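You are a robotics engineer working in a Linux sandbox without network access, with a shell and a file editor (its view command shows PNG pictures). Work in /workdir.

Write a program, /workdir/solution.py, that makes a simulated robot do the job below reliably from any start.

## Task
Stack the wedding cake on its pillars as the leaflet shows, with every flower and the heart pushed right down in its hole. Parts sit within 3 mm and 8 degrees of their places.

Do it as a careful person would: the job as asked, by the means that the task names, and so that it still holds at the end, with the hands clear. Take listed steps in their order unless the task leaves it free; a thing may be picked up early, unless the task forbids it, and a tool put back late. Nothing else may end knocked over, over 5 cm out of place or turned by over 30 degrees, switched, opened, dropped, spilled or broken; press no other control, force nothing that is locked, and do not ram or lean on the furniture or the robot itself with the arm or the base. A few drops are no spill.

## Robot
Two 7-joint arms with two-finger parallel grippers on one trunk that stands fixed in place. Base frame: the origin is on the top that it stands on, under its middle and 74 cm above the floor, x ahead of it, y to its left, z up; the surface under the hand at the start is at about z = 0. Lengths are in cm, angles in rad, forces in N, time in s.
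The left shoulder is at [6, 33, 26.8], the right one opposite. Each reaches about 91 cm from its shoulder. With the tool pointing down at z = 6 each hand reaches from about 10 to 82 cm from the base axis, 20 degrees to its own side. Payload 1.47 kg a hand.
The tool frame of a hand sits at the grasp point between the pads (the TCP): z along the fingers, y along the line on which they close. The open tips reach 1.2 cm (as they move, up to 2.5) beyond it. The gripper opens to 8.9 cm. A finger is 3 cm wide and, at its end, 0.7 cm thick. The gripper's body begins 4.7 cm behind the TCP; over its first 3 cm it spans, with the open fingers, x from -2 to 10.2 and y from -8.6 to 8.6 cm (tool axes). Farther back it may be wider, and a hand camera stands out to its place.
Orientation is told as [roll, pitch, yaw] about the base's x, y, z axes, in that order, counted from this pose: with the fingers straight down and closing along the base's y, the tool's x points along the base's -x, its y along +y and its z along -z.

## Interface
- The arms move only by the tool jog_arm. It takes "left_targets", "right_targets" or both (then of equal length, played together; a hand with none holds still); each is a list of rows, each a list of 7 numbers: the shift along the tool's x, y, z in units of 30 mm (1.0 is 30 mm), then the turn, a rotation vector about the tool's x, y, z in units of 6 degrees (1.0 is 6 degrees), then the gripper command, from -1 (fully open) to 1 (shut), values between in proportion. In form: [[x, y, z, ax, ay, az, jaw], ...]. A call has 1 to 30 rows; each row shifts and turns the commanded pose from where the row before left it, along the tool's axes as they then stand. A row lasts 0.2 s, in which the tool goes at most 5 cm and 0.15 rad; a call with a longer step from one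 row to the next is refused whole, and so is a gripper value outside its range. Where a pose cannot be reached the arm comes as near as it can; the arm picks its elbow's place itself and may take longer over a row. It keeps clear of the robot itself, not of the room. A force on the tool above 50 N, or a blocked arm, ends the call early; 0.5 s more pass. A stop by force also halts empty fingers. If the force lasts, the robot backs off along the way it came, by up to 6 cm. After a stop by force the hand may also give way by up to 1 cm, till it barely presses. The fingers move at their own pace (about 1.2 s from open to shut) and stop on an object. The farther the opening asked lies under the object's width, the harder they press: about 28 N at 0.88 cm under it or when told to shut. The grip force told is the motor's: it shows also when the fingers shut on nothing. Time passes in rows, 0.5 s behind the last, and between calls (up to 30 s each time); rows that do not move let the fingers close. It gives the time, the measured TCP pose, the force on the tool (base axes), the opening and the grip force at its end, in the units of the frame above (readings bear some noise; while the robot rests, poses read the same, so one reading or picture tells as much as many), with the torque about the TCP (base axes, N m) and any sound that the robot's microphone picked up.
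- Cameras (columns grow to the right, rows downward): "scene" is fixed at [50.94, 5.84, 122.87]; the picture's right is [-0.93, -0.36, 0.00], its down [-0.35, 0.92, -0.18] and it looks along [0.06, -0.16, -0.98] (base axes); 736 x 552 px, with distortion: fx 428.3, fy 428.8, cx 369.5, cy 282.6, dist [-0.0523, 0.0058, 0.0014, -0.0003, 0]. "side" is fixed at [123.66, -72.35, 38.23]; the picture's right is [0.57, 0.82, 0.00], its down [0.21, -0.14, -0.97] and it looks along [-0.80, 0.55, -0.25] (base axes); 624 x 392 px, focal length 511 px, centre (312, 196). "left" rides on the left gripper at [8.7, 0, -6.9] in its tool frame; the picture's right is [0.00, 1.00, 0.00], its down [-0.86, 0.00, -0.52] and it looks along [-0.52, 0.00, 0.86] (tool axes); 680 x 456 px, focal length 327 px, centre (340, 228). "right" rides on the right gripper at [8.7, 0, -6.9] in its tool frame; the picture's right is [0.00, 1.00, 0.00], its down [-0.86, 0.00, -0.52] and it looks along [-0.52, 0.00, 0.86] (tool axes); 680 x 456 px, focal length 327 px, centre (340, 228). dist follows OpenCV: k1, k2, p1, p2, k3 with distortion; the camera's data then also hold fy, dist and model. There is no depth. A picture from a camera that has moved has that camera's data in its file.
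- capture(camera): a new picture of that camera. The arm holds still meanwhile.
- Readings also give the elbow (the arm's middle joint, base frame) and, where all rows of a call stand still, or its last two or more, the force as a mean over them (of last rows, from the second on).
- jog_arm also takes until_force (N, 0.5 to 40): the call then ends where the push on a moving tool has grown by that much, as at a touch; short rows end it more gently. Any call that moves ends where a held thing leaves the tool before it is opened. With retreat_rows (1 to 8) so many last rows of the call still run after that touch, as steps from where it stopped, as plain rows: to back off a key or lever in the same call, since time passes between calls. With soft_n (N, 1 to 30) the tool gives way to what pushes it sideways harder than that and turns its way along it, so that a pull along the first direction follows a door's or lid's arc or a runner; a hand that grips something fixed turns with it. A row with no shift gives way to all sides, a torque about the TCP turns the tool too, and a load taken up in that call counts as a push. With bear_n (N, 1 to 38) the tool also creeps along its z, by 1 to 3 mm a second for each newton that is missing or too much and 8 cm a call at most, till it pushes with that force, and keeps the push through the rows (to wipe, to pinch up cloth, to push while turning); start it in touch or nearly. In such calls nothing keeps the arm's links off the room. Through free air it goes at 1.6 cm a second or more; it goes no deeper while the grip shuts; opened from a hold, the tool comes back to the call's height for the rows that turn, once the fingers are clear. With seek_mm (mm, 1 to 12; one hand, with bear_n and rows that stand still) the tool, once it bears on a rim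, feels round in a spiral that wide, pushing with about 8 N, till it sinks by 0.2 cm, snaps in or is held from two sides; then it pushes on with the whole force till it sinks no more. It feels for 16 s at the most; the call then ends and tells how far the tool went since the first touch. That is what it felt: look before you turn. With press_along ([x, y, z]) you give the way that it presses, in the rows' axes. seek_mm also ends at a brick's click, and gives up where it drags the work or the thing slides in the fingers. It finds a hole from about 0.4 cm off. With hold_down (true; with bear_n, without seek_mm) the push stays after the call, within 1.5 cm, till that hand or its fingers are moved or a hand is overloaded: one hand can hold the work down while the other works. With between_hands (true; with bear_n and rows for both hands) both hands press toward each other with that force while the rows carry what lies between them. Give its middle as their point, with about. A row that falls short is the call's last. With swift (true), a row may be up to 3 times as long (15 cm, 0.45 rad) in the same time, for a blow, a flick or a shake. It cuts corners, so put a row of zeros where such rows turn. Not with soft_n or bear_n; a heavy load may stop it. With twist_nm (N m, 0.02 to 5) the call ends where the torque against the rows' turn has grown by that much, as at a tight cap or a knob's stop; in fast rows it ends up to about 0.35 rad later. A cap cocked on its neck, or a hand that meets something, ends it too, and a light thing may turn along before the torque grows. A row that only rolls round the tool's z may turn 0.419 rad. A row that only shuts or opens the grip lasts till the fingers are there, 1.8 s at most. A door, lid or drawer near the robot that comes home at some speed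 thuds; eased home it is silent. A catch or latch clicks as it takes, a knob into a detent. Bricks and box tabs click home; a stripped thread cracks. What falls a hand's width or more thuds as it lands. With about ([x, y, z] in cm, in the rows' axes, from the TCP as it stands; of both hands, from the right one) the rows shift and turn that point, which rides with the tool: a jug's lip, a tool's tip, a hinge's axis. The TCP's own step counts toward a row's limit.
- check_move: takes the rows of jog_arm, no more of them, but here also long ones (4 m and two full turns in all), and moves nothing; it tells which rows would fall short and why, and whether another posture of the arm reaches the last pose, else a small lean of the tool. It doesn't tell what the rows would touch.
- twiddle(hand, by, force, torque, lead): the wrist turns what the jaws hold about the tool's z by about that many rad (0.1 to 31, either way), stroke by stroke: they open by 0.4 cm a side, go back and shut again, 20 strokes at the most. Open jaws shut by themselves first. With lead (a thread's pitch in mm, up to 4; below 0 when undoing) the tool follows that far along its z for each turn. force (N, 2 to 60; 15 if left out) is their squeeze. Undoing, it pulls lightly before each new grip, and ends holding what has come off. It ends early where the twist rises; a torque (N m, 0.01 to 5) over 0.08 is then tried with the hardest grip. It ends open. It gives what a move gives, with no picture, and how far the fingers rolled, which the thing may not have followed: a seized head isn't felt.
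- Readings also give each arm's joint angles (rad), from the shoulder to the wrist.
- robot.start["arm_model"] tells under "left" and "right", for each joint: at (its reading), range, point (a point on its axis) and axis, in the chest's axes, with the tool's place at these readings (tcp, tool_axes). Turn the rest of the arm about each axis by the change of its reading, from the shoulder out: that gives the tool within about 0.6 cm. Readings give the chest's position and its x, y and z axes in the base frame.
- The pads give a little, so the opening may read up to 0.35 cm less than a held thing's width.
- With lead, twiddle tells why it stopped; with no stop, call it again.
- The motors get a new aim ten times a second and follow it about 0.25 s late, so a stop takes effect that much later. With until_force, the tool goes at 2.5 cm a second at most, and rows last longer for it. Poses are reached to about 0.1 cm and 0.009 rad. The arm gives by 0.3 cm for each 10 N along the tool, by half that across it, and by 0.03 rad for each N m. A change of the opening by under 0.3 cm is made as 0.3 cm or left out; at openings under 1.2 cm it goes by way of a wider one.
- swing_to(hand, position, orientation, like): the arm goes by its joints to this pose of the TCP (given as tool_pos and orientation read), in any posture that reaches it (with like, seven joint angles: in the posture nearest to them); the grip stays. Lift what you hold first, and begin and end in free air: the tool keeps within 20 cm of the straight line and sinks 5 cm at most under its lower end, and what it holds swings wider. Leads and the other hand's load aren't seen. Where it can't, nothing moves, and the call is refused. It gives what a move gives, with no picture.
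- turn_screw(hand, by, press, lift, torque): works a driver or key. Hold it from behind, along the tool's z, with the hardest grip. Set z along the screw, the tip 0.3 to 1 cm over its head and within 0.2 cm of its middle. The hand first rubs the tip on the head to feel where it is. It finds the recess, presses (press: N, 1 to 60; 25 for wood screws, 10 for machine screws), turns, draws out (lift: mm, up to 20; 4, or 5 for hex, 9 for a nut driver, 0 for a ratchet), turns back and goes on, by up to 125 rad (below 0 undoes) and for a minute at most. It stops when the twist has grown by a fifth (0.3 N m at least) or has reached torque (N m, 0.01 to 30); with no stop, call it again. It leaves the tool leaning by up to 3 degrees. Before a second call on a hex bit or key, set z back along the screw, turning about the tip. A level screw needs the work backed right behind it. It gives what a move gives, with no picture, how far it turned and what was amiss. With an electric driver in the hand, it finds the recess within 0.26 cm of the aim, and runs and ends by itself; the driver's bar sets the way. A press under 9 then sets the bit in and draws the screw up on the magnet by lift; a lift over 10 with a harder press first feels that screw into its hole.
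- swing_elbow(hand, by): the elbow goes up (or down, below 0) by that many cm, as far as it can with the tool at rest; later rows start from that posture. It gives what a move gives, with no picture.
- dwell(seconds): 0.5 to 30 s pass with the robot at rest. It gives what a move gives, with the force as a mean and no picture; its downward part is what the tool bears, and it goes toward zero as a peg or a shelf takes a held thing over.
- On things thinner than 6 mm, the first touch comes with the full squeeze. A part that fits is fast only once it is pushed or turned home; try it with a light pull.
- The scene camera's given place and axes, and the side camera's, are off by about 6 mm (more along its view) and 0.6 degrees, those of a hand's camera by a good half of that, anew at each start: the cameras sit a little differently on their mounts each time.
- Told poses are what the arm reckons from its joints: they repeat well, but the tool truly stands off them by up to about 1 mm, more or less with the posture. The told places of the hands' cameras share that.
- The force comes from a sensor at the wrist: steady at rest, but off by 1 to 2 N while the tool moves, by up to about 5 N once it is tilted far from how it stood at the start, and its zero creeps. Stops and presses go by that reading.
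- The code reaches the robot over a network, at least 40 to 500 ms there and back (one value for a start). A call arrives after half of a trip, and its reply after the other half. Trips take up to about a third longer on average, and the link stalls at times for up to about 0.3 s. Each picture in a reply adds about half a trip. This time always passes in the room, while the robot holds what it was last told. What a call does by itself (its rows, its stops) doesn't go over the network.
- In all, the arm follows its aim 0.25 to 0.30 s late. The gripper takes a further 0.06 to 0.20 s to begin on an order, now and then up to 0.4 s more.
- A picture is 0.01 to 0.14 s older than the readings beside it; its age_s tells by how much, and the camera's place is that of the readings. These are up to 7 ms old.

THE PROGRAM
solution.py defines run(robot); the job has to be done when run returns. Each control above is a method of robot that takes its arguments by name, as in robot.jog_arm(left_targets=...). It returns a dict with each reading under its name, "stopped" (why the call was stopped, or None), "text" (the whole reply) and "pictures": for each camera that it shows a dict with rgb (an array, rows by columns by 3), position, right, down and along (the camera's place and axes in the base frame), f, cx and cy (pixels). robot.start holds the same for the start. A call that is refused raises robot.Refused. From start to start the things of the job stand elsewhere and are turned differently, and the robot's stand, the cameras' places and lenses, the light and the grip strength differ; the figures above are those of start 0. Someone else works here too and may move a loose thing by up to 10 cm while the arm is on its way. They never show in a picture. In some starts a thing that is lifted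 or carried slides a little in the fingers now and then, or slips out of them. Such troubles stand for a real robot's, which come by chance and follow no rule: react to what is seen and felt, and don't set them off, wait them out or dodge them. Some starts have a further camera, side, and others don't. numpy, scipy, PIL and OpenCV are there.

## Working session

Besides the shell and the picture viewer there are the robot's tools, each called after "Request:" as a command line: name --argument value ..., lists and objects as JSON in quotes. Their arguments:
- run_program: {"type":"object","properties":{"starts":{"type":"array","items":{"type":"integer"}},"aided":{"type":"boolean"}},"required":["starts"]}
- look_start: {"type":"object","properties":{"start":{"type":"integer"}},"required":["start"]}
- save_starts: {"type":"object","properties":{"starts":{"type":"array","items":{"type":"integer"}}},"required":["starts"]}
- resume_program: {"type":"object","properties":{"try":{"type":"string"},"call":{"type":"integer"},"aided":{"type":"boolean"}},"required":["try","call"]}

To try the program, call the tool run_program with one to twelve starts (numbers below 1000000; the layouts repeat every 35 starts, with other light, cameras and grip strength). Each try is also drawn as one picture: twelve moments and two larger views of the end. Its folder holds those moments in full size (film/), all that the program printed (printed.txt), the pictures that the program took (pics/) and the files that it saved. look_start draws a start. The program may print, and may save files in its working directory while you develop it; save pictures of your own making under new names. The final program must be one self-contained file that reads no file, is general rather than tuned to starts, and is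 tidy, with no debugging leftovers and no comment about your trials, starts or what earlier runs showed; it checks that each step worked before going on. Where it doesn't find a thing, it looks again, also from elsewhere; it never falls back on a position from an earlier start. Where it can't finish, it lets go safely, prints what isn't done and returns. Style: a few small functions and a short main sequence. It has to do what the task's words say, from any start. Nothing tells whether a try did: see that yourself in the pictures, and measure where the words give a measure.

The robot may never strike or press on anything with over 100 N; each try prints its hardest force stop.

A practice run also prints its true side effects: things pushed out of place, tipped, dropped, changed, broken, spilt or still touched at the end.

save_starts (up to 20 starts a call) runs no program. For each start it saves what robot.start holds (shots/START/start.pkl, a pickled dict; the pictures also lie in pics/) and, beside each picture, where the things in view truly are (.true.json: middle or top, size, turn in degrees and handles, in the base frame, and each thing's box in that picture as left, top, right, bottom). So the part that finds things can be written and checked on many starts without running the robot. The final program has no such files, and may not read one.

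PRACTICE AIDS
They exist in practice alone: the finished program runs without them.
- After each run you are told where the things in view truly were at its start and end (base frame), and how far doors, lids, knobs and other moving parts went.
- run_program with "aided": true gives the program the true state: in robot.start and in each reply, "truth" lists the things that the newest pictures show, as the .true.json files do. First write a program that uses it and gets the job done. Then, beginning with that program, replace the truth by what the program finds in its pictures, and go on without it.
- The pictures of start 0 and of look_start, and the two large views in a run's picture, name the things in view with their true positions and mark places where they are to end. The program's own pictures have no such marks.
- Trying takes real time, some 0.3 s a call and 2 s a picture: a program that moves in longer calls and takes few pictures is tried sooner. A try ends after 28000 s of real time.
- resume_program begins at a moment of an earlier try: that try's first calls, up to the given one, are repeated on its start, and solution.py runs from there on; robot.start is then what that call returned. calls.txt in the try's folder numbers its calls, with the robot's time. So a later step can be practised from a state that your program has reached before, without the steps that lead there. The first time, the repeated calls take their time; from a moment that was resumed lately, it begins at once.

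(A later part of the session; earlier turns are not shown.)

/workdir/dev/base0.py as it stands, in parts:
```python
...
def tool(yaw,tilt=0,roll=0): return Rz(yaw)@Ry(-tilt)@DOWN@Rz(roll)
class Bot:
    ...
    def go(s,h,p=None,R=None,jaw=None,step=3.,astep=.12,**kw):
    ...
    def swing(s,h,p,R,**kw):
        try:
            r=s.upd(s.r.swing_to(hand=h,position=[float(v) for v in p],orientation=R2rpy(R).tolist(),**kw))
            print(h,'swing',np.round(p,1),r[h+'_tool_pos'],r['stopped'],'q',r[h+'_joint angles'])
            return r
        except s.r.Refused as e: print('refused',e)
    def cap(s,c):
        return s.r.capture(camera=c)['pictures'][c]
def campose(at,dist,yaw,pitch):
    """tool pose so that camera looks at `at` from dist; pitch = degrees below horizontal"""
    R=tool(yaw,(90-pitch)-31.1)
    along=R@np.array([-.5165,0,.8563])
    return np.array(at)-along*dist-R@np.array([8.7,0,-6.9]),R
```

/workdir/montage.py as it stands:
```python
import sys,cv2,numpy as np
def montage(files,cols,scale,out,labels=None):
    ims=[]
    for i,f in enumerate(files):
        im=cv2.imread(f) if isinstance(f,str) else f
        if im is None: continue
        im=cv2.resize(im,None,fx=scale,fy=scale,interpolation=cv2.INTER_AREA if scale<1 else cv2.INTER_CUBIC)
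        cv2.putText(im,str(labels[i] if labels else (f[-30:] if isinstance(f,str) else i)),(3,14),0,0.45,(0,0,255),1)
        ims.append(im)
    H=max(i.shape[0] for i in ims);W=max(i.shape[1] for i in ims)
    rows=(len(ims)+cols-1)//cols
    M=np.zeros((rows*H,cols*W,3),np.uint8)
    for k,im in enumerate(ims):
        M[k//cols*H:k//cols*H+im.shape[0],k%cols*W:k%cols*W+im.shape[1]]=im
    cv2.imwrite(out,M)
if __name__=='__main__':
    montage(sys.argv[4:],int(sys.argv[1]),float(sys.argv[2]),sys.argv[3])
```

View /workdir/tmp/m1.png

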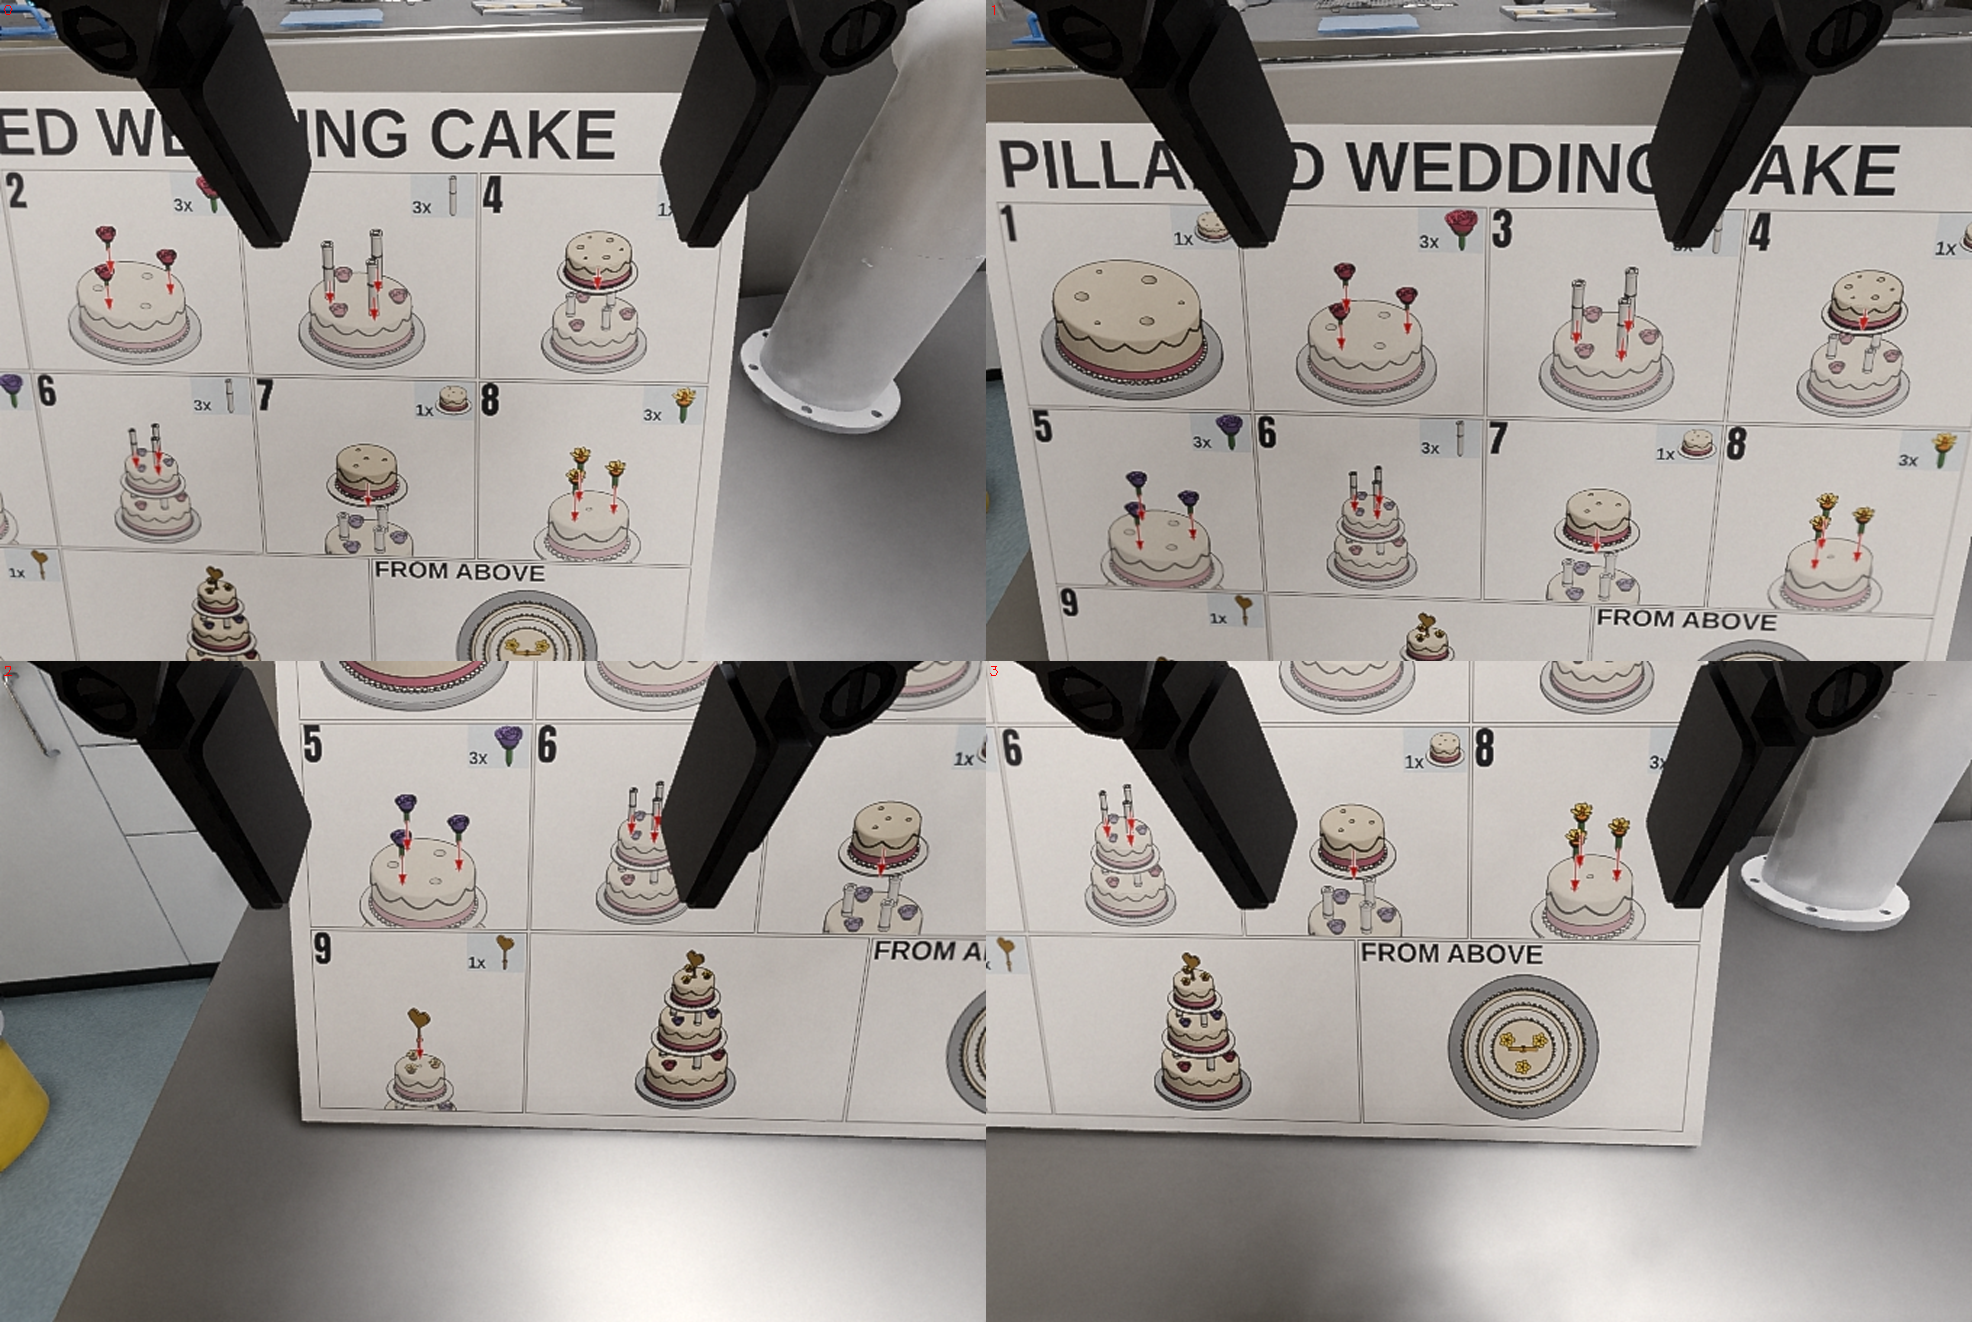

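View /workdir/tmp/m2.png

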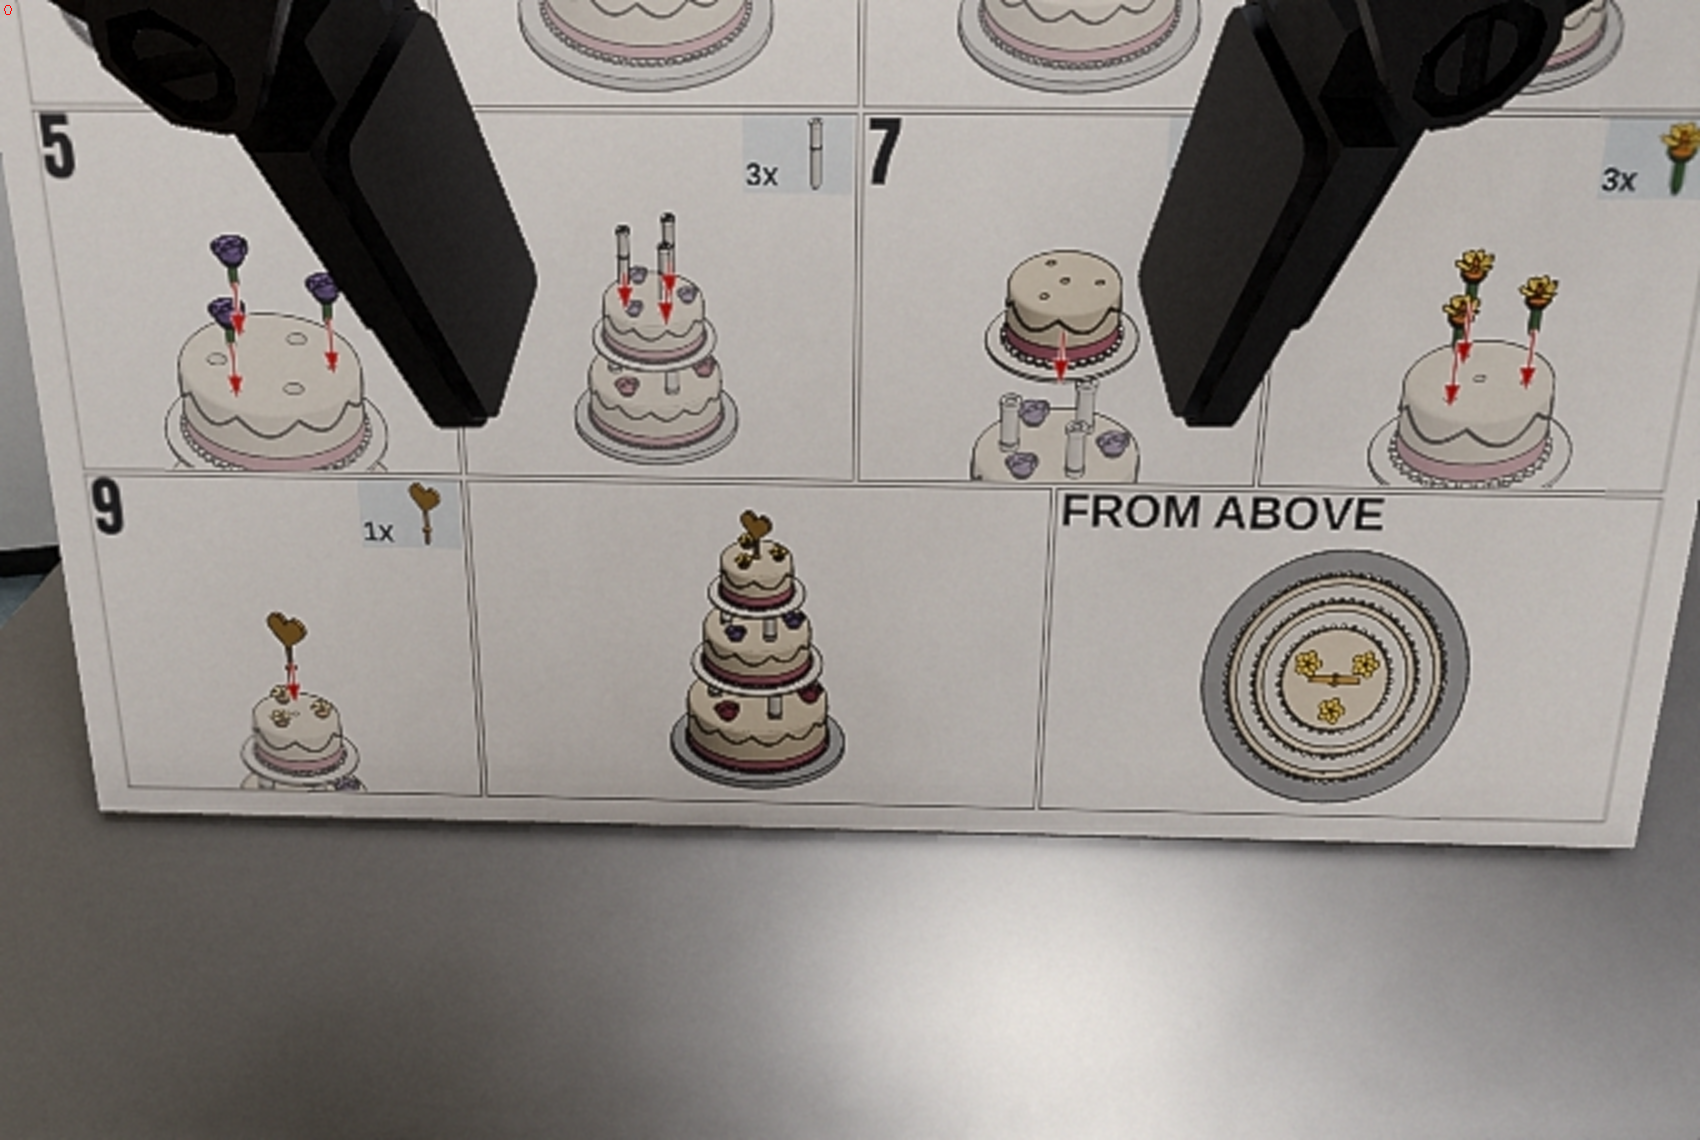

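```bash
cd /workdir; cat > dev/kin0.py <<'E'
class Kin:
    def __init__(s,m,chest=(0,0,26.8)):
        s.q0=np.array(m['at']);s.lim=np.array(m['range']);s.pt=np.array(m['point'])+chest
        s.ax=np.array(m['axis']);s.ax/=np.linalg.norm(s.ax,axis=1)[:,None]
        s.tcp=np.array(m['tcp'])+chest
        u,_,v=np.linalg.svd(np.array(m['tool_axes']).T);s.R=u@v
        s.K=np.array([np.cross(np.eye(3),a) for a in s.ax])
    def fk(s,q):
        R=np.eye(3);t=np.zeros(3);P=[];A=[]
        for i in range(7):
            P.append(R@s.pt[i]+t);A.append(R@s.ax[i])
            d=q[i]-s.q0[i];K=s.K[i];Ri=np.eye(3)+np.sin(d)*K+(1-np.cos(d))*K@K
            t=t+R@(s.pt[i]-Ri@s.pt[i]);R=R@Ri
        return R@s.tcp+t,R@s.R,np.array(P),np.array(A)
    def jac(s,q):
        p,R,P,A=s.fk(q)
        return p,R,np.vstack([np.cross(A,p-P).T/30,A.T])
    def ik(s,p,R,q,ref=None,it=150):
        q=np.array(q,float);ref=q.copy() if ref is None else np.array(ref)
        for k in range(it):
            p1,R1,J=s.jac(q)
            e=np.r_[(p-p1)/30,Rot.from_matrix(R@R1.T).as_rotvec()]
            Ji=J.T@np.linalg.inv(J@J.T+1e-3*np.eye(6))
            dq=Ji@e+(np.eye(7)-np.linalg.pinv(J)@J)@((ref-q)*[1,.3,2,0,.3,.1,0.])*.2*(k<it-20)
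            dq*=min(1,.3/(np.abs(dq).max()+1e-9))
            q=np.clip(q+dq,s.lim[:,0]+.05,s.lim[:,1]-.05)
        return q,np.linalg.norm(e)
E
cat > dev/e2.py <<'E'
def run(robot):
    b=Bot(robot)
    K={h:Kin(robot.start['arm_model'][h]) for h in('left','right')}
    def sw(h,p,R):
        p=np.array(p,float)
        sh=K[h].pt[0];az=np.arctan2(p[1]-sh[1],p[0]-sh[0])*(1 if h=='right' else -1)
        best=None
        for q7 in (-2.5,0,2.5):
            q,e=K[h].ik(p,R,[az,.1,0,1.3,0,1.2,q7])
            c=e*100+abs(q[4])*.3+abs(q[2])+abs(q[6])*.01
            if best is None or c<best[0]: best=(c,q,e)
        print('ik',np.round(best[1],2),round(best[2],4))
        return b.swing(h,p,R,like=best[1].tolist())
    sw('left',[35,45,35],tool(0))
    sw('right',[45,-20,30],tool(30))
    for p in ([55,-20,30],[65,-25,25],[45,-10,25],[35,-10,25],[45,-10,35],[45,-10,35],[45,-10,35]):
        b.go('right',p)
    # bottom tier from above
    for yaw,pit,d in ((30,59,24),(120,70,24),(-60,70,24),(30,90,22)):
        p,R=campose((47.6,-6.6,8.7),d,yaw,pit);sw('right',p,R);b.cap('right')
    # rack
    for at,yaw,pit,d in (((66,-28,4),0,59,30),((66,-28,4),-45,59,28),((69,-20,4),-45,45,19),((69,-28,4),-90,59,22)):
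        p,R=campose(at,d,yaw,pit);sw('right',p,R);b.cap('right')
    sw('right',[35,-20,30],tool(90))
    for at,yaw,pit,d in (((24,8,10.9),90,70,22),((24.3,28.3,10.2),75,59,22),((24,8,4),90,25,26)):
        p,R=campose(at,d,yaw,pit);sw('right',p,R);b.cap('right')
    # low view of middle tier
    R=tool(90,59,180)
    sw('right',[24,-12,20],R)
    b.go('right',[24,-8,6.3]);b.cap('right');b.cap('side');b.cap('scene')
E
cat dev/base0.py dev/kin0.py dev/e2.py > solution.py
```

```text
(no output)
```

Request:
run_program --starts '[0]'

```text
start 0: the program ran to its end; ended at 72 s after 37 calls; force stops 0; side effects: none; picture: runs/004_start0/film.png
truly, at the start (base frame, cm): bottom cake tier middle [47.6, -6.6, 4.4], turned 138.0 degrees; large sugar rose middle [69.4, -36.6, 3.6], turned 135.0 degrees; large sugar rose middle [65.2, -32.4, 3.6], turned 135.0 degrees; large sugar rose middle [61.0, -28.1, 3.6], turned 135.0 degrees; long cake pillar middle [65.5, -40.6, 7.4], turned 135.0 degrees; long cake pillar middle [61.2, -36.3, 7.4], turned 135.0 degrees; long cake pillar middle [57.0, -32.1, 7.4], turned 135.0 degrees; middle cake tier middle [24.1, 8.0, 7.0], turned 142.0 degrees; small sugar rose middle [73.4, -32.7, 3.4], turned 135.0 degrees; small sugar rose middle [69.2, -28.4, 3.4], turned 135.0 degrees; small sugar rose middle [64.9, -24.2, 3.4], turned 135.0 degrees; short cake pillar middle [60.7, -19.9, 6.6], turned 135.0 degrees; short cake pillar middle [56.7, -23.9, 6.6], turned 135.0 degrees; short cake pillar middle [52.8, -27.9, 6.6], turned 135.0 degrees; top cake tier middle [24.3, 28.3, 6.7], turned 142.0 degrees; yellow sugar daisy middle [77.4, -28.7, 3.2], turned 135.0 degrees
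truly, at the end (base frame, cm): bottom cake tier middle [47.6, -6.6, 4.4], turned 138.0 degrees; large sugar rose middle [69.4, -36.6, 3.6], turned 135.0 degrees; large sugar rose middle [65.2, -32.4, 3.6], turned 135.0 degrees; large sugar rose middle [61.0, -28.1, 3.6], turned 135.0 degrees; long cake pillar middle [65.5, -40.6, 7.4], turned 135.0 degrees; long cake pillar middle [61.2, -36.3, 7.4], turned 135.0 degrees; long cake pillar middle [57.0, -32.1, 7.4], turned 135.0 degrees; middle cake tier middle [24.1, 8.0, 7.0], turned 142.0 degrees; small sugar rose middle [73.4, -32.7, 3.4], turned 135.0 degrees; small sugar rose middle [69.2, -28.4, 3.4], turned 135.0 degrees; small sugar rose middle [64.9, -24.2, 3.4], turned 135.0 degrees; short cake pillar middle [60.7, -19.9, 6.6], turned 135.0 degrees; short cake pillar middle [56.7, -23.9, 6.6], turned 135.0 degrees; short cake pillar middle [52.8, -27.9, 6.6], turned 135.0 degrees; top cake tier middle [24.3, 28.3, 6.7], turned 142.0 degrees; yellow sugar daisy middle [77.4, -28.7, 3.2], turned 135.0 degrees
, 2.555]
right go [ 45. -10.  35.] err [ 0.   -0.01 -0.01] [0.1 0.1 0. ] F [-0.2, 0.3, -0.2] gap 8.87 None q [1.901, 0.813, -1.965, 1.733, 0.745, 1.731, 2.553]
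right go [ 45. -10.  35.] err [ 0.   -0.01 -0.01] [0. 0. 0.] F [-0.1, 0.4, -0.2] gap 8.87 None q [1.901, 0.813, -1.965, 1.733, 0.745, 1.731, 2.553]
ik [ 0.6  -0.04 -0.03  2.1  -0.    1.08 -3.  ] 0.0908
right swing [44.4 -8.4 22.4] [44.38, -8.46, 22.36] None q [1.471, -0.065, -0.885, 2.101, -0.059, 1.08, -3.053]
ik [ 0.6   0.09  0.03  1.94 -0.21  1.14  1.77] 0.0
right swing [48.1 -7.5 22.8] [48.1, -7.46, 22.81] None q [0.698, 0.093, -0.073, 1.937, -0.204, 1.143, 1.758]
ik [ 0.53  0.08 -0.03  1.95  0.22  1.12 -1.69] 0.0
right swing [47.1 -5.7 22.8] [47.13, -5.75, 22.8] None q [0.452, 0.08, 0.052, 1.953, 0.211, 1.121, -1.684]
ik [ 0.42  0.79  0.25  0.98 -0.12  1.93 -3.  ] 0.0254
right swing [51.  -4.7 20.3] [51.02, -4.66, 20.27] None q [0.421, 0.791, 0.253, 0.976, -0.124, 1.934, -3.026]
ik [ 0.03  0.22  0.08  1.77 -0.02  1.16 -3.  ] 0.0316
right swing [ 59.2 -28.   22.8] [59.26, -28.05, 22.78] None q [-0.012, 0.22, 0.115, 1.77, -0.024, 1.154, -3.032]
ik [ 0.16  0.34 -0.    1.65  0.    1.15 -2.2 ] 0.0
right swing [ 61.9 -23.9  21.1] [61.94, -23.97, 21.11] None q [0.106, 0.34, 0.063, 1.649, -0.019, 1.155, -2.187]
ik [ 0.31  0.54 -0.    1.63 -0.28  0.88 -1.88] 0.0
right swing [ 66.6 -17.6  12.8] [66.62, -17.66, 12.8] None q [0.293, 0.541, 0.021, 1.63, -0.29, 0.878, -1.869]
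ik [ 0.12  0.63 -0.    1.36  0.    1.15 -1.45] 0.0
right swing [ 69.  -25.4  15.9] [68.97, -25.35, 15.96] None q [0.105, 0.625, 0.023, 1.367, -0.012, 1.15, -1.44]
ik [ 0.42 -0.55 -0.    2.34 -0.    1.35  1.99] 0.0
right swing [ 35. -20.  30.] [34.96, -20.01, 29.94] None q [0.384, -0.553, 0.03, 2.342, 0.014, 1.354, 1.976]
ik [ 1.18  0.06  0.01  1.93 -0.07  1.33  2.79] 0.0
right swing [24.   7.7 23.1] [23.97, 7.72, 23.07] None q [1.089, 0.063, 0.106, 1.932, -0.082, 1.33, 2.791]
ik [ 1.46  0.52 -0.24  1.37  0.13  1.27  3.  ] 0.0374
right swing [23.6 25.7 22.1] [23.55, 25.78, 22.12] None q [1.477, 0.518, -0.267, 1.374, 0.136, 1.269, 3.033]
ik [ 1.02 -0.57 -0.09  2.98  0.9   0.38  1.71] 0.0
right swing [24.  -4.5 14.1] [24.02, -4.53, 14.1] None q [0.993, -0.564, -0.061, 2.972, 0.927, 0.387, 1.691]
ik [ 0.38 -1.05 -0.24  3.11  0.98  1.   -1.89] 0.0996
refused it found no way there; nothing moved
right go [24.  -8.   6.3] err [0.08 0.04 0.01] [ 0.1 -0.  -0. ] F [0.4, 0.3, 0.0] gap 8.87 None q [1.271, -0.304, -0.375, 2.957, 1.588, 0.253, 0.93]
```

```bash
cd /workdir; head -14 runs/004_start0/printed.txt; ls runs/004_start0/pics | grep png | tr '\n' ' '; python3 - <<'E'
import cv2,glob
from montage import montage
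f=sorted(glob.glob('runs/004_start0/pics/*_right.png'))[1:]
montage([f[i] for i in (0,1,4,5,6,7)],2,1.4,'tmp/m1.png')
montage([f[i] for i in (8,9,10,11)],2,1.4,'tmp/m2.png')
E
```

```text
ik [-0.39 -0.55  0.    2.2  -0.    1.5   2.75] 0.0
left swing [35. 45. 35.] [35.03, 45.0, 34.99] None q [-0.429, -0.553, 0.024, 2.197, 0.017, 1.497, 2.728]
ik [ 0.32 -0.23  0.    2.08  0.    1.3   2.94] 0.0
right swing [ 45. -20.  30.] [45.01, -20.03, 29.98] None q [0.284, -0.229, 0.033, 2.073, 0.005, 1.297, 2.936]
right go [ 55. -20.  30.] err [-0.05  0.04  0.  ] [-0.1  0.1  0. ] F [-0.1, 0.2, 0.3] gap 8.87 None q [0.251, 0.096, 0.01, 1.721, -0.003, 1.328, 2.88]
right go [ 65. -25.  25.] err [ 0.13 -0.04  0.09] [ 0.1 -0.1 -0. ] F [0.5, 0.3, 0.2] gap 8.87 None q [0.166, 0.431, -0.042, 1.403, 0.016, 1.309, 2.742]
right go [ 45. -10.  25.] err [ 0.11  0.03 -0.06] [ 0.  -0.3 -0.2] F [-0.1, 0.1, 0.1] gap 8.87 stopped in row 9 (right hand): the arm was blocked (upper arm on something outside); the commanded pose is now the measured one q [1.944, 0.911, -1.861, 1.986, 0.86, 1.525, 2.494]
right go [ 35. -10.  25.] err [10.11 -0.07 -0.08] [-0.   0.   0.1] F [-0.1, 0.2, 0.1] gap 8.87 stopped in row 2 (right hand): the arm was blocked (upper arm on something outside); the commanded pose is now the measured one q [1.944, 0.911, -1.862, 1.99, 0.859, 1.525, 2.492]
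right go [ 45. -10.  35.] err [-0.03 -0.03  0.06] [-0.1 -0.1 -0. ] F [0.3, 0.0, -0.2] gap 8.87 None q [1.901, 0.813, -1.967, 1.733, 0.745, 1.731, 2.555]
right go [ 45. -10.  35.] err [ 0.   -0.01 -0.01] [0.1 0.1 0. ] F [-0.2, 0.3, -0.2] gap 8.87 None q [1.901, 0.813, -1.965, 1.733, 0.745, 1.731, 2.553]
right go [ 45. -10.  35.] err [ 0.   -0.01 -0.01] [0. 0. 0.] F [-0.1, 0.4, -0.2] gap 8.87 None q [1.901, 0.813, -1.965, 1.733, 0.745, 1.731, 2.553]
ik [ 0.6  -0.04 -0.03  2.1  -0.    1.08 -3.  ] 0.0908
right swing [44.4 -8.4 22.4] [44.38, -8.46, 22.36] None q [1.471, -0.065, -0.885, 2.101, -0.059, 1.08, -3.053]
ik [ 0.6   0.09  0.03  1.94 -0.21  1.14  1.77] 0.0
000_left.png 000_right.png 000_scene.png 000_side.png 015_right.png 018_right.png 021_right.png 023_right.png 026_right.png 028_right.png 030_right.png 033_right.png 037_right.png 039_right.png 042_right.png 045_right.png 046_side.png 047_scene.png 
```

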